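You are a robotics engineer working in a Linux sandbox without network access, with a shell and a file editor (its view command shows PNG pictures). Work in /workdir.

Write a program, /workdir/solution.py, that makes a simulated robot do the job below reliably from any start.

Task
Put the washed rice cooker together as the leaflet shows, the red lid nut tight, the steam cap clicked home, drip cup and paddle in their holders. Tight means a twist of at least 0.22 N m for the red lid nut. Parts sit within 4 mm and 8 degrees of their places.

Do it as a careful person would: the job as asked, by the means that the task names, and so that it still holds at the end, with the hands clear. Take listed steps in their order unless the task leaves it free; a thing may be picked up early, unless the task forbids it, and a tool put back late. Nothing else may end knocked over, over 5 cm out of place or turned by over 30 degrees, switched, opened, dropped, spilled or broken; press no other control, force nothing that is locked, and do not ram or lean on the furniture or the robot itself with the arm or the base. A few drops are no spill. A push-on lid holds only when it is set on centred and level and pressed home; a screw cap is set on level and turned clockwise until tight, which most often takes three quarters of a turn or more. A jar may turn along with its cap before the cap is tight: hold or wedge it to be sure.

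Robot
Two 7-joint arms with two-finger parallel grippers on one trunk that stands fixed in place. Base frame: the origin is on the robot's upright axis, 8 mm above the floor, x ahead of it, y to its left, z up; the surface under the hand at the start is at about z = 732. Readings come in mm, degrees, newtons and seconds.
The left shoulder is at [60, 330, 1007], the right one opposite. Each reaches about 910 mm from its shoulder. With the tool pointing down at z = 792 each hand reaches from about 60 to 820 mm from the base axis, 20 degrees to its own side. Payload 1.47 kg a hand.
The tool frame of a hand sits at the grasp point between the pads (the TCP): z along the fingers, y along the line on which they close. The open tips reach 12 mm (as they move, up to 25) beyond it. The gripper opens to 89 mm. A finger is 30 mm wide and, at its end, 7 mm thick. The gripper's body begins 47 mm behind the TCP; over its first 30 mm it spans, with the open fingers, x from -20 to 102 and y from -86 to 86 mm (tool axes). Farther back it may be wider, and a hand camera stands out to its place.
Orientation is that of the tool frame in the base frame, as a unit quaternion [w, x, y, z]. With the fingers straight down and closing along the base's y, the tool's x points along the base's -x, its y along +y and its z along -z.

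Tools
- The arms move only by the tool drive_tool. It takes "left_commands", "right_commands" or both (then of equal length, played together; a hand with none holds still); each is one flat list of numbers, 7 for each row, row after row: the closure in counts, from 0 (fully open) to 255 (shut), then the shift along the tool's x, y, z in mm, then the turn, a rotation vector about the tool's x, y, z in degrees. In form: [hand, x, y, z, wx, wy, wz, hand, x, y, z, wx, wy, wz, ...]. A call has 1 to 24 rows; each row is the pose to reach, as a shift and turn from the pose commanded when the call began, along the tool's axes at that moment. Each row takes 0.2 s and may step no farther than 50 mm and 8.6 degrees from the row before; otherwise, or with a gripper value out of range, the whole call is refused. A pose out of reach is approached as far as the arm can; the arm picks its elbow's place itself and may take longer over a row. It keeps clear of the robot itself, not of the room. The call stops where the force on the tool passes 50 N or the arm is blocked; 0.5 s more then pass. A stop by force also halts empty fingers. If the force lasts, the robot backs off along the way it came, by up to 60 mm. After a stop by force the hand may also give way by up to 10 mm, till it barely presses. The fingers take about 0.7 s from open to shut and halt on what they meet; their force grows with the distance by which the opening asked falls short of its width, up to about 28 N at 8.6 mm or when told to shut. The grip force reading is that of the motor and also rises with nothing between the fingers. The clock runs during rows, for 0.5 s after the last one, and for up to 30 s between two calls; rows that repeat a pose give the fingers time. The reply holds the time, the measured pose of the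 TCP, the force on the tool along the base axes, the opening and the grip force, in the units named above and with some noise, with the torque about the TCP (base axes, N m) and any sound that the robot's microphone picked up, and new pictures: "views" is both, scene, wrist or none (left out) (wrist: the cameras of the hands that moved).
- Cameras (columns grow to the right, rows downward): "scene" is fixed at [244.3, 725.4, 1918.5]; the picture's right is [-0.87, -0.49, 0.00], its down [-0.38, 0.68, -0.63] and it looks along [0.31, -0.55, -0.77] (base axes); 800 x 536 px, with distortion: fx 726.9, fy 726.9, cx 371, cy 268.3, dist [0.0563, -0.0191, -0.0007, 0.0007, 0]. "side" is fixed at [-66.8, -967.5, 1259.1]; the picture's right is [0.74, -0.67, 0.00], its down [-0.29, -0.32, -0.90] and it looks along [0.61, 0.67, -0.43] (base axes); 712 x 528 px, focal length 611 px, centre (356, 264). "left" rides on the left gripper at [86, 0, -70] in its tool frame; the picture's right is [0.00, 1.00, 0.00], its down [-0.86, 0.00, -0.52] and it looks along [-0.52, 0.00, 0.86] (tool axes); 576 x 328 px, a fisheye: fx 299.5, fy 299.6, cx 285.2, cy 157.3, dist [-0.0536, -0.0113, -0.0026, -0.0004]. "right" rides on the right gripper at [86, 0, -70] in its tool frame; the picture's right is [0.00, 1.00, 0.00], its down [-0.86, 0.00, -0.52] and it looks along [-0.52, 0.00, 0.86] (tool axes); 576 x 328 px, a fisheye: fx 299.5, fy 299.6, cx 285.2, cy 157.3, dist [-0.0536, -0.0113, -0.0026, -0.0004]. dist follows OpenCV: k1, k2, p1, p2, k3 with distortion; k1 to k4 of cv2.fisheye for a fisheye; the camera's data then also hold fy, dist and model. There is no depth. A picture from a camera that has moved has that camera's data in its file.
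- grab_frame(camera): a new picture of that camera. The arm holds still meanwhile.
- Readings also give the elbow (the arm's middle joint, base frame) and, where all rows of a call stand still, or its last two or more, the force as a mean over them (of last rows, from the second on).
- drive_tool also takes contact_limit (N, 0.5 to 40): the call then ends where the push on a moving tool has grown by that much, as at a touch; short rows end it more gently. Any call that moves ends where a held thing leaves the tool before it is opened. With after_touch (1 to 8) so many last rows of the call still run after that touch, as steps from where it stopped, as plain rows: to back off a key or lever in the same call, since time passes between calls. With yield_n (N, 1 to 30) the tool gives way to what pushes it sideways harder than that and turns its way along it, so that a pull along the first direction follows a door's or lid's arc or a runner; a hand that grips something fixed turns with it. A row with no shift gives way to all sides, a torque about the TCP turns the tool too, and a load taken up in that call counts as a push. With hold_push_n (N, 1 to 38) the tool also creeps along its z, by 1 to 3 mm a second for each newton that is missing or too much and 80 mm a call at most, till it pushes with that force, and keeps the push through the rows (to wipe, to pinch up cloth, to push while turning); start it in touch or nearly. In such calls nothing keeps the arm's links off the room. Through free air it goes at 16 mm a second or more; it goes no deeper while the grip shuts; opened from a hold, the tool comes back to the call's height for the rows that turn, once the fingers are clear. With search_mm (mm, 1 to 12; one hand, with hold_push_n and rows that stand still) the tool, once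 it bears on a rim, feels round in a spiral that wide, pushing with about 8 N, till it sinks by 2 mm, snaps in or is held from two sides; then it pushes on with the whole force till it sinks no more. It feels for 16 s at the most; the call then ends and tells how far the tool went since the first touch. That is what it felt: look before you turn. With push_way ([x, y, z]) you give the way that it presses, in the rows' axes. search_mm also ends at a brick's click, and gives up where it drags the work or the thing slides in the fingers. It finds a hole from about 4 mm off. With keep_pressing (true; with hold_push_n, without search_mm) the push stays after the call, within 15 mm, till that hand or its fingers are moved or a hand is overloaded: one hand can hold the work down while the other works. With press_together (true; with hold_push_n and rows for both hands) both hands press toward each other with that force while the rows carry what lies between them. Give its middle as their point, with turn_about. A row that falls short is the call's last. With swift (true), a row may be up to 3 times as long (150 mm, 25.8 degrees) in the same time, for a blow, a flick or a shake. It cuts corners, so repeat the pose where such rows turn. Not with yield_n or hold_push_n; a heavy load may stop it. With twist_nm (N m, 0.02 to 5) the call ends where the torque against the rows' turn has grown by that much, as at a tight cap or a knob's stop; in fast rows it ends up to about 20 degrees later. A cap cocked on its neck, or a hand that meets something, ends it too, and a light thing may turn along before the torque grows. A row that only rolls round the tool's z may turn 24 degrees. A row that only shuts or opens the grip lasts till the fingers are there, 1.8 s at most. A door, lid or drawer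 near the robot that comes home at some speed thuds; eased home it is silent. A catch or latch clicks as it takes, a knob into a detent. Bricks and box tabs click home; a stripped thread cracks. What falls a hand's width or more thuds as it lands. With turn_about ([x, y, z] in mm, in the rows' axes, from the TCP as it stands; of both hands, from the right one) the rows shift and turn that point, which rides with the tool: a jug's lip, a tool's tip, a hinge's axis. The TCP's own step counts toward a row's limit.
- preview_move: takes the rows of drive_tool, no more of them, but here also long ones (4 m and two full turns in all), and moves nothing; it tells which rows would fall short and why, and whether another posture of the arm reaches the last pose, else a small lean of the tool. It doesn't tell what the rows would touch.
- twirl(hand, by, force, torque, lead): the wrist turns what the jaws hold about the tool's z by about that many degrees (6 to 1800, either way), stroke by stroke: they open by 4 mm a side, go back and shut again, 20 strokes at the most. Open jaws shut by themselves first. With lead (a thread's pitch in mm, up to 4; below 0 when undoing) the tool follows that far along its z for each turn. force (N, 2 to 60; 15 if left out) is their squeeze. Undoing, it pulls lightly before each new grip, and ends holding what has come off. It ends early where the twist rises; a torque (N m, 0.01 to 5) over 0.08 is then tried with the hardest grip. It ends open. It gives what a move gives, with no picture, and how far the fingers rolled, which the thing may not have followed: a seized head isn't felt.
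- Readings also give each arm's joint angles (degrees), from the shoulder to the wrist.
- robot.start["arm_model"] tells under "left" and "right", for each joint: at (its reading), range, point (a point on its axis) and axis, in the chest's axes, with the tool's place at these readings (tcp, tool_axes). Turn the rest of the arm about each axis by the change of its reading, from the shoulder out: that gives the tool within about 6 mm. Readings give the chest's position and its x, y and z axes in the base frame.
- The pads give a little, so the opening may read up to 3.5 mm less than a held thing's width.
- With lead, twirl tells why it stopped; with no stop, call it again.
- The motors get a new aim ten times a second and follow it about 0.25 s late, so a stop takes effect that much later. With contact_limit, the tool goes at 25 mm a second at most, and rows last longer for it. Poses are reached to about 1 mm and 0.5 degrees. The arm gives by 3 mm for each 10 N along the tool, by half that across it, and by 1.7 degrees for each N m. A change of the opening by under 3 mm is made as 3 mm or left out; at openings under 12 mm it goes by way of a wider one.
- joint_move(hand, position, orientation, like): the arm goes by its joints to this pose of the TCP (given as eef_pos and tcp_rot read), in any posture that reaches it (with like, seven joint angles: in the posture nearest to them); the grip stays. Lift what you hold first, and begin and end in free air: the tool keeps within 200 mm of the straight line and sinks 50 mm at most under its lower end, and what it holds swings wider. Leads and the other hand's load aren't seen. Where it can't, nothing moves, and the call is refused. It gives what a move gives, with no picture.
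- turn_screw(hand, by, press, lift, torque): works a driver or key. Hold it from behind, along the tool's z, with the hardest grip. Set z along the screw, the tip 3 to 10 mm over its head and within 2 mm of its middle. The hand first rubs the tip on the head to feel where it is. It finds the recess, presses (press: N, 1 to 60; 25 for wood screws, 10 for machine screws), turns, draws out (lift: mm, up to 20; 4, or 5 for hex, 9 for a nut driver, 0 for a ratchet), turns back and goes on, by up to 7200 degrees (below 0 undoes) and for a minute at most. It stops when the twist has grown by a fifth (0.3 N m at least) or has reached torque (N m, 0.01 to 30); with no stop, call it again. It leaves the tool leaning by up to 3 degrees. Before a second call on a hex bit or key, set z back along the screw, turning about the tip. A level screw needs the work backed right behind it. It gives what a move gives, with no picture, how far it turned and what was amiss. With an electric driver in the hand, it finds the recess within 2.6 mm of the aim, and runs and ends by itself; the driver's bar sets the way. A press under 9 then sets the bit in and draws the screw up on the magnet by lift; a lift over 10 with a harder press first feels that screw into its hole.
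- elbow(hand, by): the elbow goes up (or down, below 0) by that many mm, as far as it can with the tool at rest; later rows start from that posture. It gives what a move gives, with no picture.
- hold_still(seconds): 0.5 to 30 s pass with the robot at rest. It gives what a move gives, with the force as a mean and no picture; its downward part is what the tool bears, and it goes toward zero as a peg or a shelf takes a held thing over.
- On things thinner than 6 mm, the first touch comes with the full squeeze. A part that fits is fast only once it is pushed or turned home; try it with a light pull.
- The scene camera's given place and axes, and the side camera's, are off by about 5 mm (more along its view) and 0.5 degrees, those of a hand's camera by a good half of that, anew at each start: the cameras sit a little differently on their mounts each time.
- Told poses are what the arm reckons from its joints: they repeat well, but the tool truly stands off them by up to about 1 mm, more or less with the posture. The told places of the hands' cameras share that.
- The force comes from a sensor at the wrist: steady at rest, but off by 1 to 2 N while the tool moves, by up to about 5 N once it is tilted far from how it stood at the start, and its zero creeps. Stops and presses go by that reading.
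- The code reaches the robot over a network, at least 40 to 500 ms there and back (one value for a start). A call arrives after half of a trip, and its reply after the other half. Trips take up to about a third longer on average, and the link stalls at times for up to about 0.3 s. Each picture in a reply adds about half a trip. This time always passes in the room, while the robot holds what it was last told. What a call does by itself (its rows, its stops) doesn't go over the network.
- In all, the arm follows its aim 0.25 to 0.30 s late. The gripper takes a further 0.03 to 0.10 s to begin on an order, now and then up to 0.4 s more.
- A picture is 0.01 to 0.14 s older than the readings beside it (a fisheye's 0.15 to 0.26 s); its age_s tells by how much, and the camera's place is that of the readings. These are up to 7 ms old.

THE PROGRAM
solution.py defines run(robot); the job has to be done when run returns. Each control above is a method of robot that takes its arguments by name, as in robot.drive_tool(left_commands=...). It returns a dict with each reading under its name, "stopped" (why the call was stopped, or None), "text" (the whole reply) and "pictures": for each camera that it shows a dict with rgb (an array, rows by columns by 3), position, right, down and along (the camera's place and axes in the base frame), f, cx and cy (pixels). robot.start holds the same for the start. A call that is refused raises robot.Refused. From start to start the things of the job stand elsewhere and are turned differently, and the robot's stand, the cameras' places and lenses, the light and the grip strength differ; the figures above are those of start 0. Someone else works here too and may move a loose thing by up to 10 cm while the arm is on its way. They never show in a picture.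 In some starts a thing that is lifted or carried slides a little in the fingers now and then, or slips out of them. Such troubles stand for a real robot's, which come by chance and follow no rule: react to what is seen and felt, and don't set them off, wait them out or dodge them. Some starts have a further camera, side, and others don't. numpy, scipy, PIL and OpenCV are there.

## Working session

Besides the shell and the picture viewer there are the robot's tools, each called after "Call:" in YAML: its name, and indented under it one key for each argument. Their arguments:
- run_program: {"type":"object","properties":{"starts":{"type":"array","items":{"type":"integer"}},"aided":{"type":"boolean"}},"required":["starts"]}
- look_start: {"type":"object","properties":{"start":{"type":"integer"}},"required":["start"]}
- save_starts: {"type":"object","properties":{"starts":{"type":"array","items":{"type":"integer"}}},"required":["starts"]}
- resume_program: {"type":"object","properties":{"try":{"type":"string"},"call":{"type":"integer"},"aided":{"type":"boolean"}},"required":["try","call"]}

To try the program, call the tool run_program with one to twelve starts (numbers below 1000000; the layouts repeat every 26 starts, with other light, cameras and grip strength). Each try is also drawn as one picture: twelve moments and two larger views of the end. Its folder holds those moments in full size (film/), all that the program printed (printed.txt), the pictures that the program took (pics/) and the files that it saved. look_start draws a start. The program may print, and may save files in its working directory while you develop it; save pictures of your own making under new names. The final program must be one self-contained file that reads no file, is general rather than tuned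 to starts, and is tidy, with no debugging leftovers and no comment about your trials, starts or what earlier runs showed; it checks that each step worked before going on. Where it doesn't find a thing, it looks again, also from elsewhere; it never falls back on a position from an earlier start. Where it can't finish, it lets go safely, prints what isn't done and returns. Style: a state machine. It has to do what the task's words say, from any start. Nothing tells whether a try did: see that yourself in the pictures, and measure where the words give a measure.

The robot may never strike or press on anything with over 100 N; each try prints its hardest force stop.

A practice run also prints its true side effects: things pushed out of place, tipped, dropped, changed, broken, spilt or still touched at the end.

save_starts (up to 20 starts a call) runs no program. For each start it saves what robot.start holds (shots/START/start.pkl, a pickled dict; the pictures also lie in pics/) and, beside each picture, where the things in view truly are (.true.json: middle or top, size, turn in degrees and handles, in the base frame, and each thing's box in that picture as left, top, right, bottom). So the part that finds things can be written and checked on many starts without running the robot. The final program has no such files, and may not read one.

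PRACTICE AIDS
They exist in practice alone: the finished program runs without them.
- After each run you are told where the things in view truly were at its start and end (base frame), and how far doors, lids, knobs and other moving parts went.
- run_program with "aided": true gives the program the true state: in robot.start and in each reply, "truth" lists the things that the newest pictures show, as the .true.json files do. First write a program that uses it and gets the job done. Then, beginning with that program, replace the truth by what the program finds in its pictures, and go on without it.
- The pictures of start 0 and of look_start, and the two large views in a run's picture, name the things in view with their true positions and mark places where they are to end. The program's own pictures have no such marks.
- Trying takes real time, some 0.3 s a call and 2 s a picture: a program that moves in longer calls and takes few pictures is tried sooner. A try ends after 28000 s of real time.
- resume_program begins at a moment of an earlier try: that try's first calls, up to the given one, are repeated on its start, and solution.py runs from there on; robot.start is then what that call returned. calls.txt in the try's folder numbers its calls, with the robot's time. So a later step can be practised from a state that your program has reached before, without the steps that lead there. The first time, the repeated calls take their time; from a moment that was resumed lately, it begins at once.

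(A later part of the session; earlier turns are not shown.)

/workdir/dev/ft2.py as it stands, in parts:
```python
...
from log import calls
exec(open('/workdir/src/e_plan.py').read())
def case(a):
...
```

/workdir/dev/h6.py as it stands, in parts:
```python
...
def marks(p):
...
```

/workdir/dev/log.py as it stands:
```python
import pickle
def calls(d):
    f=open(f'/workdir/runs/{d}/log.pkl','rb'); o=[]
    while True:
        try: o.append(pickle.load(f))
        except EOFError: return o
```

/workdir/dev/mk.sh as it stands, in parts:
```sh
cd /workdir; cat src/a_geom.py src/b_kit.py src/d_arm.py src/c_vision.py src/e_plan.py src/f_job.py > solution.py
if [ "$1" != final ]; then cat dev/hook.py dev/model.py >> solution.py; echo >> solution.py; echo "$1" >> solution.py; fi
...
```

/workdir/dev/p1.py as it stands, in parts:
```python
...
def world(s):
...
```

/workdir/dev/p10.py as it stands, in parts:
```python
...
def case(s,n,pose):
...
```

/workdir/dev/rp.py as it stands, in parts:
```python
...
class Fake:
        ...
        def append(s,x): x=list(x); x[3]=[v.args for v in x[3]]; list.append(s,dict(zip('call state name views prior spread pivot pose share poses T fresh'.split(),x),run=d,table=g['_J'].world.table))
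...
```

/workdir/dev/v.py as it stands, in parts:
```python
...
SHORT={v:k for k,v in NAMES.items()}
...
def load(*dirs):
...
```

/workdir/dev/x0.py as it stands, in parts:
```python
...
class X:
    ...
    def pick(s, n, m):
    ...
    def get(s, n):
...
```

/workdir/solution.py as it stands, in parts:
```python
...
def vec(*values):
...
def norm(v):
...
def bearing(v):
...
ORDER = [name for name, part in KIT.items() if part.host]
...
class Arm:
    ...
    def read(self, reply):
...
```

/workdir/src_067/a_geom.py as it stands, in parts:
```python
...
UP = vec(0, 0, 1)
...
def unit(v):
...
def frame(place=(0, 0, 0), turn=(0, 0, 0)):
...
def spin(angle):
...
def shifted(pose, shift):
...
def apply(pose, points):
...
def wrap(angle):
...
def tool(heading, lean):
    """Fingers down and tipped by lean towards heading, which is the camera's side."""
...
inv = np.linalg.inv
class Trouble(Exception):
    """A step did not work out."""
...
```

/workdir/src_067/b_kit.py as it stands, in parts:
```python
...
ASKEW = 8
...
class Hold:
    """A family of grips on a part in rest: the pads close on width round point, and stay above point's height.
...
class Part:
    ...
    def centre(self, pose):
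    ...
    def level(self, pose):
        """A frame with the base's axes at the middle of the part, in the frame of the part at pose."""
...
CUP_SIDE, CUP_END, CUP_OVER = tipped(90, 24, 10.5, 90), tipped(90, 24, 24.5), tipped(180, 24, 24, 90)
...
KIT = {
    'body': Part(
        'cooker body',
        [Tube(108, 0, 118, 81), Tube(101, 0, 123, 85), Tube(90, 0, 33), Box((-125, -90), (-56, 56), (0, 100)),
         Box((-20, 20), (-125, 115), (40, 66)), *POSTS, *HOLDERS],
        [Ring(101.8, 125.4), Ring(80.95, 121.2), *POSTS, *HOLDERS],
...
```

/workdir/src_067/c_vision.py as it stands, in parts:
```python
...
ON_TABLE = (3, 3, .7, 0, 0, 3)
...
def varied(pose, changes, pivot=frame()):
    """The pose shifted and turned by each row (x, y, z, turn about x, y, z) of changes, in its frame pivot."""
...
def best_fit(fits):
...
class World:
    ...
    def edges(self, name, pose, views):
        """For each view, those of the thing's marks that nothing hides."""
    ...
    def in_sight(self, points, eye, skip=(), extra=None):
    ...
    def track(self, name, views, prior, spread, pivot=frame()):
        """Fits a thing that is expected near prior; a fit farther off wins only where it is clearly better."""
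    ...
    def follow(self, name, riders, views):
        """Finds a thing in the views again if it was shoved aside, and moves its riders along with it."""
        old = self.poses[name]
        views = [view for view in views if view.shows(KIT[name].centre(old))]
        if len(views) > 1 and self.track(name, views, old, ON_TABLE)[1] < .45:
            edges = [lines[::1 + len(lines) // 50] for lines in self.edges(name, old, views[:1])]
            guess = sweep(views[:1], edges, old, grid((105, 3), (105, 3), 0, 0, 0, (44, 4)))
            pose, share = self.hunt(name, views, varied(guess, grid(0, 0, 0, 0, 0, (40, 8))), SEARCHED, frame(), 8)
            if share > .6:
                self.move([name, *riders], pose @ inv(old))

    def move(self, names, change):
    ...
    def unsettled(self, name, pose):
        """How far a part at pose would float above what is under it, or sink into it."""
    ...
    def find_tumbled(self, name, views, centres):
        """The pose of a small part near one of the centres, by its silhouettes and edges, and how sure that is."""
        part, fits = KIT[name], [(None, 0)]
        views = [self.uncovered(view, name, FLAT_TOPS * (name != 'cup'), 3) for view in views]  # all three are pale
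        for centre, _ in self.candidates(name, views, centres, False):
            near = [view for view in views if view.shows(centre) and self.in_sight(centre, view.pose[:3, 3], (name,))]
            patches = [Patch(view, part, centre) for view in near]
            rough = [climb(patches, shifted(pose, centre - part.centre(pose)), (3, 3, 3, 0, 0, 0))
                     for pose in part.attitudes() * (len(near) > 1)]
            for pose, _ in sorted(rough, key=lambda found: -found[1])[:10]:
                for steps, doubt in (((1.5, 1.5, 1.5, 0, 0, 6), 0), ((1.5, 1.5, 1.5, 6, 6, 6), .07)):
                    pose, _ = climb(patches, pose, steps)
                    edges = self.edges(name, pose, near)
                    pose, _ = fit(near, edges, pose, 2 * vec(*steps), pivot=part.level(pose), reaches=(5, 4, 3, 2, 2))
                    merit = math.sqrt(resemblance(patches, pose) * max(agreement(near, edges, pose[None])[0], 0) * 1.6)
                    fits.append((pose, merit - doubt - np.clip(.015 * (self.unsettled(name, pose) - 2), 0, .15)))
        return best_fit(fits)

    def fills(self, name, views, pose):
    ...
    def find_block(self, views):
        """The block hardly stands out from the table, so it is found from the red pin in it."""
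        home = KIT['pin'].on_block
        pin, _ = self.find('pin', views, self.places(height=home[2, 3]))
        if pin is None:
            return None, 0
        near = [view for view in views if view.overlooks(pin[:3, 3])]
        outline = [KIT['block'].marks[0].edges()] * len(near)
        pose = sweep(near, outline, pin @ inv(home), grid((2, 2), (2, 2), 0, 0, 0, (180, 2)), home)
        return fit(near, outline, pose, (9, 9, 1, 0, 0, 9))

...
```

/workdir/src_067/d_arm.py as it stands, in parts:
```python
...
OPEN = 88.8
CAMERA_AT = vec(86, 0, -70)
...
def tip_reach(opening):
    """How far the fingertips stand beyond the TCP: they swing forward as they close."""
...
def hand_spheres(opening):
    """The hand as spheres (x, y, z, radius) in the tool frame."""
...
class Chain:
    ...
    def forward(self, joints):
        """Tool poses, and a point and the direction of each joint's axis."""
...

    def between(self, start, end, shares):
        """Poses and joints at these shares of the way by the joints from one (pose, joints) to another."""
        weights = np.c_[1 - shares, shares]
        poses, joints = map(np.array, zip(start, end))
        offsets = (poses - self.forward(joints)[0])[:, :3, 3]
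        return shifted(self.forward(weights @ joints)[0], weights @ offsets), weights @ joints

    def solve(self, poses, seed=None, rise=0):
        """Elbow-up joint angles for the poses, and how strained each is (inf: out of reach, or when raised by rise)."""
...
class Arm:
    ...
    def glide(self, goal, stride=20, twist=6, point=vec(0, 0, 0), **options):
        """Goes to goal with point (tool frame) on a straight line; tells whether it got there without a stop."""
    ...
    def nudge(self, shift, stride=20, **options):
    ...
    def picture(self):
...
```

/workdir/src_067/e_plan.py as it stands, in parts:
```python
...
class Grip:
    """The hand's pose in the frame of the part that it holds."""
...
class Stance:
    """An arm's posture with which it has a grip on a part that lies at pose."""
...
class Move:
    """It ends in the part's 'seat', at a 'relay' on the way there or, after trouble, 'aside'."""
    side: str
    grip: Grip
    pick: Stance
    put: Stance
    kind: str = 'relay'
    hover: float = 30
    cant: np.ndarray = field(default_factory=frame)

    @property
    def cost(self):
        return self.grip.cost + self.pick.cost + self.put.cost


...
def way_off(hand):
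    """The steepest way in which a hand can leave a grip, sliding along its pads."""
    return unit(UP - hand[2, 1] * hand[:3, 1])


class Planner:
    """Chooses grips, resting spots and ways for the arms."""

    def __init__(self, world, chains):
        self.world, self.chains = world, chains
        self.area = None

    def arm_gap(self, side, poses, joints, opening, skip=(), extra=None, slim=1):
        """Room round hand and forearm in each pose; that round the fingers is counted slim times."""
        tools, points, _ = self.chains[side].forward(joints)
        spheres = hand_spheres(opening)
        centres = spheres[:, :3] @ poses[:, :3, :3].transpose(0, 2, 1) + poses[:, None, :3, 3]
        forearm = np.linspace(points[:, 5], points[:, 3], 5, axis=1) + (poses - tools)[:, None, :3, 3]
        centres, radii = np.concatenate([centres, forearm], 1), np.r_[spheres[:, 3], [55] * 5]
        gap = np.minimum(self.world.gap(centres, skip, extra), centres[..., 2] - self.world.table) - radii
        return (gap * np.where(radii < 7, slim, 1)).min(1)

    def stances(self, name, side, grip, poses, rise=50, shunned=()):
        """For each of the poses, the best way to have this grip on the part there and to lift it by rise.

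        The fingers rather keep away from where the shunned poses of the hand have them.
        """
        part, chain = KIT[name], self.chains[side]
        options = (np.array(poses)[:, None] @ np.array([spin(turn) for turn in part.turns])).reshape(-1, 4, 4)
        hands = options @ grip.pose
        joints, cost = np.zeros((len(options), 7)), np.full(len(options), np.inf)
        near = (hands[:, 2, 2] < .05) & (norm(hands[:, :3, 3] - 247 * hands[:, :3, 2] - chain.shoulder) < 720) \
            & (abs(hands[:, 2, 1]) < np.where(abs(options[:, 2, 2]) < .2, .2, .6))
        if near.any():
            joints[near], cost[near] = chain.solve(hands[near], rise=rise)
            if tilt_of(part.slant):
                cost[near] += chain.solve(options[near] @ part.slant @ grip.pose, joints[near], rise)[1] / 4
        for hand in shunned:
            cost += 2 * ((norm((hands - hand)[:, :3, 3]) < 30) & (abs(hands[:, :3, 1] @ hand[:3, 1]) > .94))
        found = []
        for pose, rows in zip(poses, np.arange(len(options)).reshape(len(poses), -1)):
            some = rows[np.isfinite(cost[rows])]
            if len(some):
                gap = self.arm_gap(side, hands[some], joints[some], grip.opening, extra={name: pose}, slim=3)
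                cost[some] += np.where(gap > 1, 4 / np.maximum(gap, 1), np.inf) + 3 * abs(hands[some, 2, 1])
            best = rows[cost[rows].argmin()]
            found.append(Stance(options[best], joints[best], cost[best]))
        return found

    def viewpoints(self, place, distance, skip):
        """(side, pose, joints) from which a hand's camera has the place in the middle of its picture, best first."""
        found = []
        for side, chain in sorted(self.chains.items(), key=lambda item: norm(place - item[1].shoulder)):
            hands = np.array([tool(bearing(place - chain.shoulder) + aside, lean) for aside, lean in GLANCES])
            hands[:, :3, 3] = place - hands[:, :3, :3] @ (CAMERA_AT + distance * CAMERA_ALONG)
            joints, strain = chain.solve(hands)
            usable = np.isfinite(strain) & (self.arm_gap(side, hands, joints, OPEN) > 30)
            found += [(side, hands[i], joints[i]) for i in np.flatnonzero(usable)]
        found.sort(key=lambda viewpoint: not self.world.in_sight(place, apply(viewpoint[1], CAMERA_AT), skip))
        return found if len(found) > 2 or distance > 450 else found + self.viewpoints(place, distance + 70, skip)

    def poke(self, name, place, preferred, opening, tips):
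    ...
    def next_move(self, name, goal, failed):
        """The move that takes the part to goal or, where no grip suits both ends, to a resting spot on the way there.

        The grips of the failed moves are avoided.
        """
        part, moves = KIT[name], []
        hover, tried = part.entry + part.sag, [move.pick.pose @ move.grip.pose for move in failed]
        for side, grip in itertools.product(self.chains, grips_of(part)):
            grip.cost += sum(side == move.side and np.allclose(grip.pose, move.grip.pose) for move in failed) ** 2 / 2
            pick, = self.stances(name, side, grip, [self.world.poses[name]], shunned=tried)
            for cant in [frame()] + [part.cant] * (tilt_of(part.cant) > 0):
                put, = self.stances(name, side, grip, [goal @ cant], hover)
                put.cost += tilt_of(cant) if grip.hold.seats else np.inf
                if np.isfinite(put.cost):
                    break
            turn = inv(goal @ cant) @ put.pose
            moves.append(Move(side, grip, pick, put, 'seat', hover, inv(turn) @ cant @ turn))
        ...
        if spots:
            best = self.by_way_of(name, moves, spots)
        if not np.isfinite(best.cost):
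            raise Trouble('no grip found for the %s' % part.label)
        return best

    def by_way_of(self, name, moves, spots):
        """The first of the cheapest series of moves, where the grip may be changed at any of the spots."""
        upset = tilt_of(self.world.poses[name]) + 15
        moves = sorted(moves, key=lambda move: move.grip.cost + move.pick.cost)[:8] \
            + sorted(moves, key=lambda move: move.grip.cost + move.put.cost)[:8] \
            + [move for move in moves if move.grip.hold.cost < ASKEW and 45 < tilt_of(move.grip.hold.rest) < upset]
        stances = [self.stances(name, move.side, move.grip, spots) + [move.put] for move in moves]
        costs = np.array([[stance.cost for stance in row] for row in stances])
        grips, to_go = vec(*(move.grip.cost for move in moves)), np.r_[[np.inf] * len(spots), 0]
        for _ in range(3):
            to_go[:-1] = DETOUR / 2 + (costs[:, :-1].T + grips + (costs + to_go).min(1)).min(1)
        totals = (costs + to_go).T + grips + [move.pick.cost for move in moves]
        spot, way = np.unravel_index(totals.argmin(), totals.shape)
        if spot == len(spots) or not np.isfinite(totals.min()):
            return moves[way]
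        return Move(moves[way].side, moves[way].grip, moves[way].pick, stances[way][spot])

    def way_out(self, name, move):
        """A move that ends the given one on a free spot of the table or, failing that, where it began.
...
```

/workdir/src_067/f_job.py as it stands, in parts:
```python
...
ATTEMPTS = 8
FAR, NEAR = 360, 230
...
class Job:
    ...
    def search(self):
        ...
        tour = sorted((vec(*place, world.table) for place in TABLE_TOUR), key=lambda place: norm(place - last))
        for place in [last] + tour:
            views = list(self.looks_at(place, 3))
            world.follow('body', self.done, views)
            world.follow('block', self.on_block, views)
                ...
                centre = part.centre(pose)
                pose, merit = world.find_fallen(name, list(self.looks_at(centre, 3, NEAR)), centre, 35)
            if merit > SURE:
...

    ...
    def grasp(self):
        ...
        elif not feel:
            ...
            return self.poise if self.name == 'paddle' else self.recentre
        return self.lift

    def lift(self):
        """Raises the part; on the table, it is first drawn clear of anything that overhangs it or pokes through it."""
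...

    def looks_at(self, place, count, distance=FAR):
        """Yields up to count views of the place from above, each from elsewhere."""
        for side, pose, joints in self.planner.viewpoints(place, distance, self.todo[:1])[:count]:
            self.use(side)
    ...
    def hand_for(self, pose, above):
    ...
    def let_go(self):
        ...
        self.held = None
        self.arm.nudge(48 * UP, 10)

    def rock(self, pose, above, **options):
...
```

View /workdir/dev/a.png

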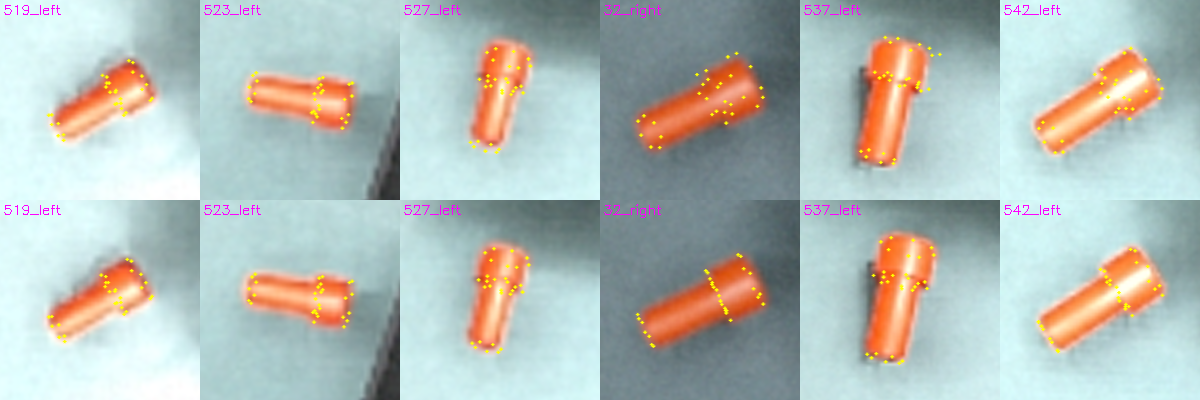

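```bash
cd /workdir/dev; cp t_.py pin187.py; cat > land.py <<'E'
from v import *
from log import calls
import re,collections
O=collections.defaultdict(list)
for d in sorted(glob.glob('/workdir/runs/*/log.pkl')):
    d=d.split('/')[-2]; txt=open(f'/workdir/runs/{d}/printed.txt').read()
    if int(d[:3])<22 or 'INJECT' in txt or '_DROP={\'' in open(f'/workdir/runs/{d}/solution.py').read()[-400:] or '_DROP' in open(f'/workdir/runs/{d}/solution.py').read().splitlines()[-1]: continue
    ev=re.findall(r"Trouble: [^\n]*(?:left the tool|slipped out)[^\n]*\n== recover \['(\w+)'\] call (\d+)",txt)
    if not ev: continue
    C=[x for x in calls(d) if not isinstance(x[2],str)]
    if 'truth' not in C[0][2]: continue
    for n,c in ev:
        c=int(c); r=C[c][2]; side='left' if 'left_commands' in C[c][1] or C[c][1].get('hand')=='left' else 'right'
        if side+'_eef_pos' not in r: continue
        T={}
        for x in C[:c+1]: T.update({SHORT.get(t['name']):t for t in x[2].get('truth',[])})
        t=next((t for x in C[c+3:c+40] if x[0]=='grab_frame' for t in x[2].get('truth',[]) if SHORT.get(t['name'])==n),None)
        if t is None or 'body' not in T: O[n].append('?'); continue
        h=vec(*r[side+'_eef_pos']); b=vec(*T['body']['centre']); e=t['centre']-b
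        O[n].append('h%.0f@%.0f>%.0f b%.0f/%.0f t%d'%(h[2]-b[2]+74,norm((h-b)[:2]),norm((t['centre']-h)[:2]),norm(e[:2]),bearing(e),t['tilt']))
for n in ORDER: print(n,len(O[n]),' | '.join(O[n]))
E
timeout 550 python land.py
```

```text
pot 7 h306@98>109 b14/-51 t34 | h268@103>114 b14/-39 t20 | h207@341>16 b340/52 t0 | h322@72>83 b13/-51 t27 | h320@79>91 b14/-51 t35 | h303@74>84 b14/-39 t33 | h318@429>31 b405/59 t0
insert 4 h97@248>0 b248/100 t0 | h199@269>3 b269/117 t0 | h175@250>5 b246/100 t0 | h263@45>409 b432/157 t0
gasket 6 h217@194>71 b259/-109 t0 | h63@240>78 b307/-132 t0 | h82@188>80 b261/-112 t0 | h197@237>74 b295/-121 t0 | h83@337>69 b268/-100 t0 | h125@207>79 b282/-122 t0
plate 2 h165@304>12 b308/-68 t0 | h179@303>13 b309/-67 t0
lid 2 h200@338>58 b377/-75 t0 | h223@268>46 b266/-81 t0
nut 4 h240@7>317 b314/107 t0 | h142@295>75 b353/99 t180 | h74@378>169 b509/82 t90 | h221@163>150 b207/26 t0
cap 3 h204@184>201 b326/107 t180 | h222@232>68 b223/95 t180 | h278@174>119 b293/71 t180
pin 7 h254@145>89 b234/80 t180 | h61@296>86 b368/74 t83 | h241@147>50 b194/83 t83 | h253@353>29 b382/101 t83 | h249@106>275 b371/49 t83 | h249@261>79 b274/69 t83 | h122@251>103 b149/80 t83
weight 10 h134@297>133 b407/94 t180 | h95@337>67 b300/94 t90 | h77@329>16 b342/113 t90 | h82@414>25 b434/90 t90 | h86@359>10 b369/83 t0 | h154@264>51 b312/91 t0 | h102@345>88 b415/86 t90 | h169@416>114 b302/84 t90 | h113@365>45 b409/89 t90 | h159@201>42 b238/78 t0
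paddle 11 h179@291>165 b205/73 t88 | h74@239>47 b205/74 t88 | h374@212>147 b359/62 t88 | h135@319>36 b353/64 t88 | h263@252>125 b278/151 t88 | h58@242>43 b276/94 t88 | h199@225>31 b251/94 t88 | h54@248>44 b238/100 t88 | h281@241>37 b271/95 t88 | h81@191>41 b177/97 t88 | h197@272>125 b213/78 t88
cup 10 h180@357>232 b588/110 t89 | h62@322>92 b367/114 t89 | h250@472>189 b283/-64 t89 | h263@331>234 b262/156 t0 | h255@347>221 b311/-33 t89 | h259@485>87 b509/-67 t89 | h111@269>36 b295/-128 t89 | h87@265>30 b295/-128 t89 | h102@288>14 b300/-132 t89 | h244@319>95 b317/-70 t89
```

```bash
cd /workdir/dev; cat > p11.py <<'E'
"""which loose pinches would get at the failed poses"""
from p10 import *
import collections
def pinches(w,p,n,short,play,rolls,leans,rise):
    part,pose=KIT[n],w.poses[n]; pts=apply(pose,part.hull); c=(pts.min(0)+pts.max(0))/2; best=None
    for side,chain in p.chains.items():
        H=[];W=[]
        for hd in bearing(c-chain.shoulder)+np.arange(-90,91,10):
            q=apply(spin(-hd),pts-c); wd=np.ptp(q[:,1]); mid=(q[:,1].max()+q[:,1].min())/2
            if wd>76: continue
            for lean in leans:
              for roll in rolls:
                hand=tool(hd,lean)@spin(roll); tip=tip_reach(wd)
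                bite=apply(hand,(-13*np.clip(lean/40,-1,1),0,tip-max(lean-50,0)*.35)); bite[2]=apply(hand,[(x,y,tip) for x in(-15,15) for y in(-wd/2-play/2-6,wd/2+play/2+6)])[:,2].min()
                H.append(shifted(hand,vec(*c[:2],w.table+2.5)+apply(spin(hd),(-short,mid,0))-bite)); W.append(round(wd/4)*4+play)
        H=np.array(H);W=np.array(W)
        if not len(H): continue
        j,st=chain.solve(H,rise=rise)
        for o in set(W[np.isfinite(st)]):
            k=np.flatnonzero(np.isfinite(st)&(W==o))
            if (p.arm_gap(side,H[k],j[k],min(o,OPEN),(n,),slim=3)>1).any(): return True
    return False
for n in sys.argv[1:]:
    N,F=pickle.load(open('cache/fail_%s.pkl'%n,'rb')); R=collections.Counter()
    for s,q in F:
        w,p,goal=case(s,n,q)
        for k,a in dict(fine=(0,30,(0,),range(5,76,7),50),narrow=(0,12,(0,),range(5,76,7),50),short=(10,12,(0,),range(5,76,7),1),roll=(10,12,(0,-15,15,-30,30),range(5,76,7),1)).items(): R[k]+=pinches(w,p,n,*a)
    print(n,len(F),dict(R),flush=True)
E
export OMP_NUM_THREADS=1 OPENBLAS_NUM_THREADS=1; (python p11.py cup > o1.txt & python p11.py pin nut cap weight > o2.txt; wait); cat o1.txt o2.txt
```

```text
cup 15 {'fine': 1, 'narrow': 1, 'short': 2, 'roll': 6}
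pin 3 {'fine': 0, 'narrow': 0, 'short': 1, 'roll': 3}
nut 3 {'fine': 0, 'narrow': 1, 'short': 2, 'roll': 3}
cap 5 {'fine': 3, 'narrow': 4, 'short': 3, 'roll': 5}
weight 4 {'fine': 1, 'narrow': 1, 'short': 1, 'roll': 2}
```

```bash
cd /workdir; python - <<'E'
def edit(p,*pairs):
    s=open(p).read()
    for a,b in pairs:
        assert s.count(a)==1,(p,a,s.count(a)); s=s.replace(a,b)
    open(p,'w').write(s)
edit('src/c_vision.py',
('''        if len(views) > 1 and self.track(name, views, old, ON_TABLE)[1] < .45:
''','''        if len(views) < 2:
            return
        pose, share = self.track(name, views, old, ON_TABLE)
        if share < .6:
'''),
('''            if share > .6:
                self.move([name, *riders], pose @ inv(old))
''','''        if share > .6:
            self.move([name, *riders], pose @ inv(old))
'''),
('''                for steps, doubt in (((1.5, 1.5, 1.5, 0, 0, 6), 0), ((1.5, 1.5, 1.5, 6, 6, 6), .07)):
''','''                for steps in ((1.5, 1.5, 1.5, 0, 0, 6), (1.5, 1.5, 1.5, 6, 6, 6)):
'''),
('''                    fits.append((pose, merit - doubt - np.clip(.015 * (self.unsettled(name, pose) - 2), 0, .15)))
        return best_fit(fits)
''','''                    fits.append((pose, merit - self.doubt(name, pose, tilted=steps[3] > 0)))
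        return best_fit(fits)

    def doubt(self, name, pose, tilted):
        """How much speaks against a small part lying so: it floats or sinks, or is tilted with nothing to lean on."""
        unpropped = self.gap(apply(pose, KIT[name].hull), (name,)).min() - KIT[name].radius / 5
        return np.clip(.015 * (self.unsettled(name, pose) - 2), 0, .15) + tilted * np.clip(.03 * unpropped, .07, .25)
'''),
('grid((2, 2), (2, 2), 0, 0, 0, (180, 2)), home)','grid((12, 2), (12, 2), 0, 0, 0, (180, 2)), home)'),
)
edit('src/e_plan.py',
('''    """It ends in the part's 'seat', at a 'relay' on the way there or, after trouble, 'aside'."""''',
 '''    """It ends in the part's 'seat', at a 'relay' on the way there or, after trouble, 'aside'; or it is a 'drag'."""'''),
('''

class Planner:
''','''

def repeats(hands, tried):
    """For each of the hand's poses, how many of the tried ones have the fingers in much the same place."""
    return sum((norm((hands - hand)[:, :3, 3]) < 30) & (abs(hands[:, :3, 1] @ hand[:3, 1]) > .94) for hand in tried)


class Planner:
'''),
('''        for hand in shunned:
            cost += 2 * ((norm((hands - hand)[:, :3, 3]) < 30) & (abs(hands[:, :3, 1] @ hand[:3, 1]) > .94))
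''','''        cost += 2 * repeats(hands, shunned)
'''),
('''(norm(hands[:, :3, 3] - 247 * hands[:, :3, 2] - chain.shoulder) < 720) \\
''','''(chain.stretch(hands) < 720) \\
'''),
('''    def viewpoints(self, place, distance, skip):
        """(side, pose, joints) from which a hand's camera has the place in the middle of its picture, best first."""
''','''    def viewpoints(self, place, distance, skip, used):
        """(side, pose, joints) from which a hand's camera has the place in the middle of its picture.

        The best come first, but for as many as have been used before.
        """
'''),
('''        found.sort(key=lambda viewpoint: not self.world.in_sight(place, apply(viewpoint[1], CAMERA_AT), skip))
        return found if len(found) > 2 or distance > 450 else found + self.viewpoints(place, distance + 70, skip)
''','''        found = [found[(used + i) % len(found)] for i in range(len(found))]
        found.sort(key=lambda viewpoint: not self.world.in_sight(place, apply(viewpoint[1], CAMERA_AT), skip))
        return found if len(found) > 2 or distance > 450 else found + self.viewpoints(place, distance + 70, skip, used)
'''),
('''        if not np.isfinite(best.cost):
            raise Trouble('no grip found for the %s' % part.label)
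        return best
''','''        if not np.isfinite(best.cost):
            drags = [self.drag(name, side, *pinch) for side in self.chains for pinch in self.pinches(name, side, tried)]
            best = min([best, *drags], key=lambda move: move.cost)
        if not np.isfinite(best.cost):
            raise Trouble('no grip found for the %s' % part.label)
        return best

    def pinches(self, name, side, tried):
        """The easiest few (grip, stance) with a fingertip's hold on a small part's middle or on a large part's rim."""
        part, pose, chain = KIT[name], self.world.poses[name], self.chains[side]
        points = apply(pose, part.hull)
        if points[:, 2].min() > self.world.table + 6 or self.world.gap(points, (name,)).min() < -3:
            return []
        middles = points.mean(0) + grid(0, 0, (3, 3)) + 3 * UP
        places = middles if part.rests else apply(pose, part.marks[0].edges()[::3, :3] * (.94, .94, .94))
        turns = np.array([tool(bearing(points.mean(0) - chain.shoulder) + aside, 40 + lean) @ frame(-bite) @ spin(roll)
                          for aside, lean, roll in grid((84, 12), (35, 7), (30, 15), ) for bite in [vec(0, 0, 0)]])
        return []

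    def drag(self, name, side, grip, pick):
        return None
'''),
)
s=open('src/e_plan.py').read()
a=s.index("        middles = points.mean(0)"); b=s.index("    def by_way_of")
s=s[:a]+'''        middle = points.mean(0)
        places = middle + np.outer((0, 3), UP) if part.rests else apply(pose, .94 * part.marks[0].edges()[::3, :3])
        attitudes = np.array([tool(bearing(middle - chain.shoulder) + aside, 40 + lean) @ spin(roll)
                              for aside, lean, roll in grid((84, 12), (35, 7), (30, 15))])
        widths = np.ptp(points @ attitudes[:, :3, 1].T, axis=0) if part.rests else np.full(len(attitudes), 20)
        found = []
        for width in range(8, 73, 4):
            hold = Hold(middle, width, (), (), cost=ASKEW, seats=False)
            bites = [frame((x, 0, 5 - tip_reach(width))) for x in (0, 10)]
            hands = np.vstack([shifted(attitudes[abs(widths - width) <= 2] @ bite, place)
                               for bite in bites for place in places])
            hands = hands[chain.stretch(hands) < 650]
            for rise in (0, 15, 30, 45):
                raised = shifted(hands, rise * way_off(hands))
                hands = hands[self.arm_gap(side, raised, None, width + hold.play, slim=3) > 5]
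            if len(hands):
                joints, cost = chain.solve(hands, rise=45)
                gap = self.arm_gap(side, hands, joints, width + hold.play, slim=3)
                cost += np.where(gap > 5, 20 / gap, np.inf) + 5 * abs(hands[:, 2, 1]) + 2 * repeats(hands, tried)
                found += [(Grip(inv(pose) @ hands[i], hold, ASKEW), Stance(pose, joints[i], cost[i]))
                          for i in np.flatnonzero(np.isfinite(cost))]
        return sorted(found, key=lambda pinch: pinch[1].cost)[:6]

    def drag(self, name, side, grip, pick):
        """The move that best slides a pinched part towards the shoulder, into the open and square to the arm."""
        part, chain = KIT[name], self.chains[side]
        changes, clear = np.array(grid((90, 22.5), (90, 22.5), 0, 0, 0, (24, 12))), True
        least = min(self.world.gap(apply(pick.pose, part.hull), (name,)).min() - 1, 6)
        for share in np.arange(1, 7) / 6:
            poses = varied(pick.pose, share * changes, part.level(pick.pose))
            joints, strain = chain.solve(poses @ grip.pose, pick.joints, 45)
            room = self.world.gap(np.array([apply(pose, part.hull) for pose in poses]), (name,)).min(1)
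            clear &= np.isfinite(strain) & (room > least) \\
                & (self.arm_gap(side, poses @ grip.pose, joints, grip.opening, (name,), slim=3) > 4)
        outward = poses[:, :3] @ vec(0, 0, part.middle, 1) - chain.shoulder
        skew = abs(wrap(2 * (bearing(poses[:, :3, 0]) - bearing(outward)))) / 2 * (not part.rests)
        cost = np.where(clear, strain / 4 + (norm(outward) + 3 * skew - 2 * np.minimum(room, 50)) / 20, np.inf)
        best = cost.argmin()
        return Move(side, grip, pick, Stance(poses[best], joints[best], cost[best]), 'drag')

'''+s[b:]
open('src/e_plan.py','w').write(s)
edit('src/e_plan.py',
('return unit(UP - hand[2, 1] * hand[:3, 1])','return unit(UP - hand[..., 2, 1:2] * hand[..., :3, 1])'),
('''        """Room round hand and forearm in each pose; that round the fingers is counted slim times."""
        tools, points, _ = self.chains[side].forward(joints)
        spheres = hand_spheres(opening)
        centres = spheres[:, :3] @ poses[:, :3, :3].transpose(0, 2, 1) + poses[:, None, :3, 3]
        forearm = np.linspace(points[:, 5], points[:, 3], 5, axis=1) + (poses - tools)[:, None, :3, 3]
        centres, radii = np.concatenate([centres, forearm], 1), np.r_[spheres[:, 3], [55] * 5]
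''','''        """Room round the hand in each pose, and with joints round the forearm; the fingers' counts slim times."""
        spheres = hand_spheres(opening)
        centres, radii = spheres[:, :3] @ poses[:, :3, :3].transpose(0, 2, 1) + poses[:, None, :3, 3], spheres[:, 3]
        if joints is not None:
            tools, points, _ = self.chains[side].forward(joints)
            forearm = np.linspace(points[:, 5], points[:, 3], 5, axis=1) + (poses - tools)[:, None, :3, 3]
            centres, radii = np.concatenate([centres, forearm], 1), np.r_[radii, [55] * 5]
'''))
edit('src/d_arm.py',('''    def between(self, start, end, shares):''','''    def stretch(self, poses):
        """About how far the wrist is from the shoulder in each of the tool's poses."""
        return norm(poses[:, :3, 3] - 247 * poses[:, :3, 2] - self.shoulder)

    def between(self, start, end, shares):'''))
edit('src/f_job.py',
('''        for place in [last] + tour:
            views = list(self.looks_at(place, 3))
''','''        used = 2 * max(self.failures - 1, 0)
        for place in [last] + tour:
            views = list(self.looks_at(place, 3, FAR, used))
'''),
('list(self.looks_at(centre, 3, NEAR)), centre, 35)','list(self.looks_at(centre, 3, NEAR, used)), centre, 35)'),
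('def looks_at(self, place, count, distance=FAR):','def looks_at(self, place, count, distance=FAR, used=0):'),
('self.planner.viewpoints(place, distance, self.todo[:1])','self.planner.viewpoints(place, distance, self.todo[:1], used)'),
('''        return self.lift

''','''        return self.drag if self.move.kind == 'drag' else self.lift

    def drag(self):
        """Slides a part that can only be pinched along the table, to where it can be gripped."""
        self.arm.glide(self.hand_for(self.move.put.pose, 2), 4, 1.2, contact_limit=12)
        self.world.poses[self.name] = self.arm.pose @ self.held
        self.let_go()
        self.failures += 1
        return self.search if self.failures < ATTEMPTS else self.finish

'''),
('''        self.arm.nudge(48 * UP, 10)
''','''        self.arm.nudge(48 * way_off(self.arm.pose), 10)
'''))
E
cat > dev/p12.py <<'E'
"""simulated drags on the failed poses"""
from p10 import *
for n in sys.argv[1:]:
    N,F=pickle.load(open('cache/fail_%s.pkl'%n,'rb')); o=[]; t=time.time(); ok=0
    if n=='pot': F=[(4,frame((889,94,747.5),(0,0,-34)))]+F
    if n=='cup': F=[(22,frame((921,-639,748),(0,0,147))@CUP_SIDE)]+F
    for s,q in F:
        w,p,goal=case(s,n,q); c=KIT[n].centre(q); b=apply(inv(w.poses['body']),c); r='b%.0f/%.0f,r%.0f:'%(norm(b[:2]),bearing(b),min(norm((c-k.shoulder)[:2]) for k in p.chains.values()))
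        for k in range(4):
            try: m=p.next_move(n,goal,[])
            except Trouble: r+='X'; break
            if m.kind!='drag': r+='ok'; ok+=1; break
            r+='d%.0f>'%norm(KIT[n].centre(m.put.pose)-KIT[n].centre(m.pick.pose)); w.poses[n]=m.put.pose
        o.append(r)
    print(n,'%d/%d'%(ok,len(F)),*o,'%.0fs each'%((time.time()-t)/len(F)),flush=True)
E
cd dev; export OMP_NUM_THREADS=1 OPENBLAS_NUM_THREADS=1; (python p12.py cup paddle > o1.txt 2>&1 & python p12.py pot pin nut cap weight > o2.txt 2>&1; wait); cat o1.txt o2.txt
```

```text
cup 0/16 b550/-59,r915:X b153/-39,r728:X b479/-57,r906:X b218/-22,r868:X b225/-26,r851:X b484/-54,r896:X b170/15,r813:X b576/-69,r906:X b166/-15,r798:X b501/-63,r905:X b353/-44,r896:X b363/-48,r895:X b310/-39,r889:X b446/-56,r916:X b522/-53,r932:X b537/-54,r912:X 6s each
paddle 0/1 b181/44,r803:X 2s each
pot 18/18 b394/69,r862:d81>d71>ok b337/74,r823:d71>ok b362/64,r832:d81>ok b234/61,r875:d93>ok b328/21,r916:d127>ok b317/68,r797:d95>d0>ok b391/47,r913:d112>d22>ok b414/58,r914:d113>ok b353/44,r867:d127>ok b392/40,r910:d127>ok b374/64,r887:d112>ok b328/31,r875:d127>ok b411/36,r941:d101>ok b342/63,r886:d71>ok b290/20,r893:d127>ok b342/67,r780:d101>d22>ok b308/65,r834:d22>ok b366/30,r907:d127>ok 12s each
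pin 0/3 b397/95,r615:X b481/87,r682:X b124/50,r738:X 4s each
nut 0/3 b159/31,r815:X b147/56,r785:X b155/37,r765:X 4s each
cap 2/5 b464/76,r659:d90>ok b146/88,r722:X b146/89,r633:X b460/93,r675:d45>ok b132/82,r696:X 15s each
weight 0/4 b146/51,r758:X b490/63,r914:X b196/31,r833:X b132/74,r702:X 4s each
```

```bash
cd /workdir; ls; wc -l src/*.py; cat dev/mk.sh; ls runs | tail -20
```

```text
dev
old
pics
runs
shots
solution.py
src
src_022
src_023
src_030
src_031
src_032
src_033
src_034
src_041
src_045
src_050
src_052
src_057
src_063
src_067
start0
   182 src/a_geom.py
   243 src/b_kit.py
   512 src/c_vision.py
   227 src/d_arm.py
   316 src/e_plan.py
   576 src/f_job.py
  2056 total
cd /workdir; cat src/a_geom.py src/b_kit.py src/d_arm.py src/c_vision.py src/e_plan.py src/f_job.py > solution.py
if [ "$1" != final ]; then cat dev/hook.py dev/model.py >> solution.py; echo >> solution.py; echo "$1" >> solution.py; fi
python -c "import solution"
064_start175
064_start176
064_start177
064_start178
064_start179
064_start180
064_start181
065_start175
066_start175
067_start182
067_start183
067_start184
067_start185
067_start186
067_start187
067_start188
067_start189
067_start190
067_start191
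068_start187
```

```bash
cd /workdir; diff -r src_067 src | head -500
```

```text
diff -r src_067/c_vision.py src/c_vision.py
272c272,275
<         if len(views) > 1 and self.track(name, views, old, ON_TABLE)[1] < .45:
---
>         if len(views) < 2:
>             return
>         pose, share = self.track(name, views, old, ON_TABLE)
>         if share < .6:
276,277c279,280
<             if share > .6:
<                 self.move([name, *riders], pose @ inv(old))
---
>         if share > .6:
>             self.move([name, *riders], pose @ inv(old))
396c399
<                 for steps, doubt in (((1.5, 1.5, 1.5, 0, 0, 6), 0), ((1.5, 1.5, 1.5, 6, 6, 6), .07)):
---
>                 for steps in ((1.5, 1.5, 1.5, 0, 0, 6), (1.5, 1.5, 1.5, 6, 6, 6)):
401c404
<                     fits.append((pose, merit - doubt - np.clip(.015 * (self.unsettled(name, pose) - 2), 0, .15)))
---
>                     fits.append((pose, merit - self.doubt(name, pose, tilted=steps[3] > 0)))
403a407,411
>     def doubt(self, name, pose, tilted):
>         """How much speaks against a small part lying so: it floats or sinks, or is tilted with nothing to lean on."""
>         unpropped = self.gap(apply(pose, KIT[name].hull), (name,)).min() - KIT[name].radius / 5
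>         return np.clip(.015 * (self.unsettled(name, pose) - 2), 0, .15) + tilted * np.clip(.03 * unpropped, .07, .25)
> 
459c467
<         pose = sweep(near, outline, pin @ inv(home), grid((2, 2), (2, 2), 0, 0, 0, (180, 2)), home)
---
>         pose = sweep(near, outline, pin @ inv(home), grid((12, 2), (12, 2), 0, 0, 0, (180, 2)), home)
diff -r src_067/d_arm.py src/d_arm.py
71a72,75
>     def stretch(self, poses):
>         """About how far the wrist is from the shoulder in each of the tool's poses."""
>         return norm(poses[:, :3, 3] - 247 * poses[:, :3, 2] - self.shoulder)
> 
diff -r src_067/e_plan.py src/e_plan.py
29c29
<     """It ends in the part's 'seat', at a 'relay' on the way there or, after trouble, 'aside'."""
---
>     """It ends in the part's 'seat', at a 'relay' on the way there or, after trouble, 'aside'; or it is a 'drag'."""
58c58,63
<     return unit(UP - hand[2, 1] * hand[:3, 1])
---
>     return unit(UP - hand[..., 2, 1:2] * hand[..., :3, 1])
> 
> 
> def repeats(hands, tried):
>     """For each of the hand's poses, how many of the tried ones have the fingers in much the same place."""
>     return sum((norm((hands - hand)[:, :3, 3]) < 30) & (abs(hands[:, :3, 1] @ hand[:3, 1]) > .94) for hand in tried)
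69,70c74
<         """Room round hand and forearm in each pose; that round the fingers is counted slim times."""
<         tools, points, _ = self.chains[side].forward(joints)
---
>         """Room round the hand in each pose, and with joints round the forearm; the fingers' counts slim times."""
72,74c76,80
<         centres = spheres[:, :3] @ poses[:, :3, :3].transpose(0, 2, 1) + poses[:, None, :3, 3]
<         forearm = np.linspace(points[:, 5], points[:, 3], 5, axis=1) + (poses - tools)[:, None, :3, 3]
<         centres, radii = np.concatenate([centres, forearm], 1), np.r_[spheres[:, 3], [55] * 5]
---
>         centres, radii = spheres[:, :3] @ poses[:, :3, :3].transpose(0, 2, 1) + poses[:, None, :3, 3], spheres[:, 3]
>         if joints is not None:
>             tools, points, _ = self.chains[side].forward(joints)
>             forearm = np.linspace(points[:, 5], points[:, 3], 5, axis=1) + (poses - tools)[:, None, :3, 3]
>             centres, radii = np.concatenate([centres, forearm], 1), np.r_[radii, [55] * 5]
87c93
<         near = (hands[:, 2, 2] < .05) & (norm(hands[:, :3, 3] - 247 * hands[:, :3, 2] - chain.shoulder) < 720) \
---
>         near = (hands[:, 2, 2] < .05) & (chain.stretch(hands) < 720) \
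93,94c99
<         for hand in shunned:
<             cost += 2 * ((norm((hands - hand)[:, :3, 3]) < 30) & (abs(hands[:, :3, 1] @ hand[:3, 1]) > .94))
---
>         cost += 2 * repeats(hands, shunned)
105,106c110,114
<     def viewpoints(self, place, distance, skip):
<         """(side, pose, joints) from which a hand's camera has the place in the middle of its picture, best first."""
---
>     def viewpoints(self, place, distance, skip, used):
>         """(side, pose, joints) from which a hand's camera has the place in the middle of its picture.
> 
>         The best come first, but for as many as have been used before.
>         """
113a122
>         found = [found[(used + i) % len(found)] for i in range(len(found))]
115c124
<         return found if len(found) > 2 or distance > 450 else found + self.viewpoints(place, distance + 70, skip)
---
>         return found if len(found) > 2 or distance > 450 else found + self.viewpoints(place, distance + 70, skip, used)
176a186,188
>             drags = [self.drag(name, side, *pinch) for side in self.chains for pinch in self.pinches(name, side, tried)]
>             best = min([best, *drags], key=lambda move: move.cost)
>         if not np.isfinite(best.cost):
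178a191,236
> 
>     def pinches(self, name, side, tried):
>         """The easiest few (grip, stance) with a fingertip's hold on a small part's middle or on a large part's rim."""
>         part, pose, chain = KIT[name], self.world.poses[name], self.chains[side]
>         points = apply(pose, part.hull)
>         if points[:, 2].min() > self.world.table + 6 or self.world.gap(points, (name,)).min() < -3:
>             return []
>         middle = points.mean(0)
>         places = middle + np.outer((0, 3), UP) if part.rests else apply(pose, .94 * part.marks[0].edges()[::3, :3])
>         attitudes = np.array([tool(bearing(middle - chain.shoulder) + aside, 40 + lean) @ spin(roll)
>                               for aside, lean, roll in grid((84, 12), (35, 7), (30, 15))])
>         widths = np.ptp(points @ attitudes[:, :3, 1].T, axis=0) if part.rests else np.full(len(attitudes), 20)
>         found = []
>         for width in range(8, 73, 4):
>             hold = Hold(middle, width, (), (), cost=ASKEW, seats=False)
>             bites = [frame((x, 0, 5 - tip_reach(width))) for x in (0, 10)]
>             hands = np.vstack([shifted(attitudes[abs(widths - width) <= 2] @ bite, place)
>                                for bite in bites for place in places])
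>             hands = hands[chain.stretch(hands) < 650]
>             for rise in (0, 15, 30, 45):
>                 raised = shifted(hands, rise * way_off(hands))
>                 hands = hands[self.arm_gap(side, raised, None, width + hold.play, slim=3) > 5]
>             if len(hands):
>                 joints, cost = chain.solve(hands, rise=45)
>                 gap = self.arm_gap(side, hands, joints, width + hold.play, slim=3)
>                 cost += np.where(gap > 5, 20 / gap, np.inf) + 5 * abs(hands[:, 2, 1]) + 2 * repeats(hands, tried)
>                 found += [(Grip(inv(pose) @ hands[i], hold, ASKEW), Stance(pose, joints[i], cost[i]))
>                           for i in np.flatnonzero(np.isfinite(cost))]
>         return sorted(found, key=lambda pinch: pinch[1].cost)[:6]
> 
>     def drag(self, name, side, grip, pick):
>         """The move that best slides a pinched part towards the shoulder, into the open and square to the arm."""
>         part, chain = KIT[name], self.chains[side]
>         changes, clear = np.array(grid((90, 22.5), (90, 22.5), 0, 0, 0, (24, 12))), True
>         least = min(self.world.gap(apply(pick.pose, part.hull), (name,)).min() - 1, 6)
>         for share in np.arange(1, 7) / 6:
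>             poses = varied(pick.pose, share * changes, part.level(pick.pose))
>             joints, strain = chain.solve(poses @ grip.pose, pick.joints, 45)
>             room = self.world.gap(np.array([apply(pose, part.hull) for pose in poses]), (name,)).min(1)
>             clear &= np.isfinite(strain) & (room > least) \
>                 & (self.arm_gap(side, poses @ grip.pose, joints, grip.opening, (name,), slim=3) > 4)
>         outward = poses[:, :3] @ vec(0, 0, part.middle, 1) - chain.shoulder
>         skew = abs(wrap(2 * (bearing(poses[:, :3, 0]) - bearing(outward)))) / 2 * (not part.rests)
>         cost = np.where(clear, strain / 4 + (norm(outward) + 3 * skew - 2 * np.minimum(room, 50)) / 20, np.inf)
>         best = cost.argmin()
>         return Move(side, grip, pick, Stance(poses[best], joints[best], cost[best]), 'drag')
diff -r src_067/f_job.py src/f_job.py
90a91
>         used = 2 * max(self.failures - 1, 0)
92c93
<             views = list(self.looks_at(place, 3))
---
>             views = list(self.looks_at(place, 3, FAR, used))
103c104
<                 pose, merit = world.find_fallen(name, list(self.looks_at(centre, 3, NEAR)), centre, 35)
---
>                 pose, merit = world.find_fallen(name, list(self.looks_at(centre, 3, NEAR, used)), centre, 35)
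171c172,180
<         return self.lift
---
>         return self.drag if self.move.kind == 'drag' else self.lift
> 
>     def drag(self):
>         """Slides a part that can only be pinched along the table, to where it can be gripped."""
>         self.arm.glide(self.hand_for(self.move.put.pose, 2), 4, 1.2, contact_limit=12)
>         self.world.poses[self.name] = self.arm.pose @ self.held
>         self.let_go()
>         self.failures += 1
>         return self.search if self.failures < ATTEMPTS else self.finish
431c440
<     def looks_at(self, place, count, distance=FAR):
---
>     def looks_at(self, place, count, distance=FAR, used=0):
433c442
<         for side, pose, joints in self.planner.viewpoints(place, distance, self.todo[:1])[:count]:
---
>         for side, pose, joints in self.planner.viewpoints(place, distance, self.todo[:1], used)[:count]:
516c525
<         self.arm.nudge(48 * UP, 10)
---
>         self.arm.nudge(48 * way_off(self.arm.pose), 10)
```

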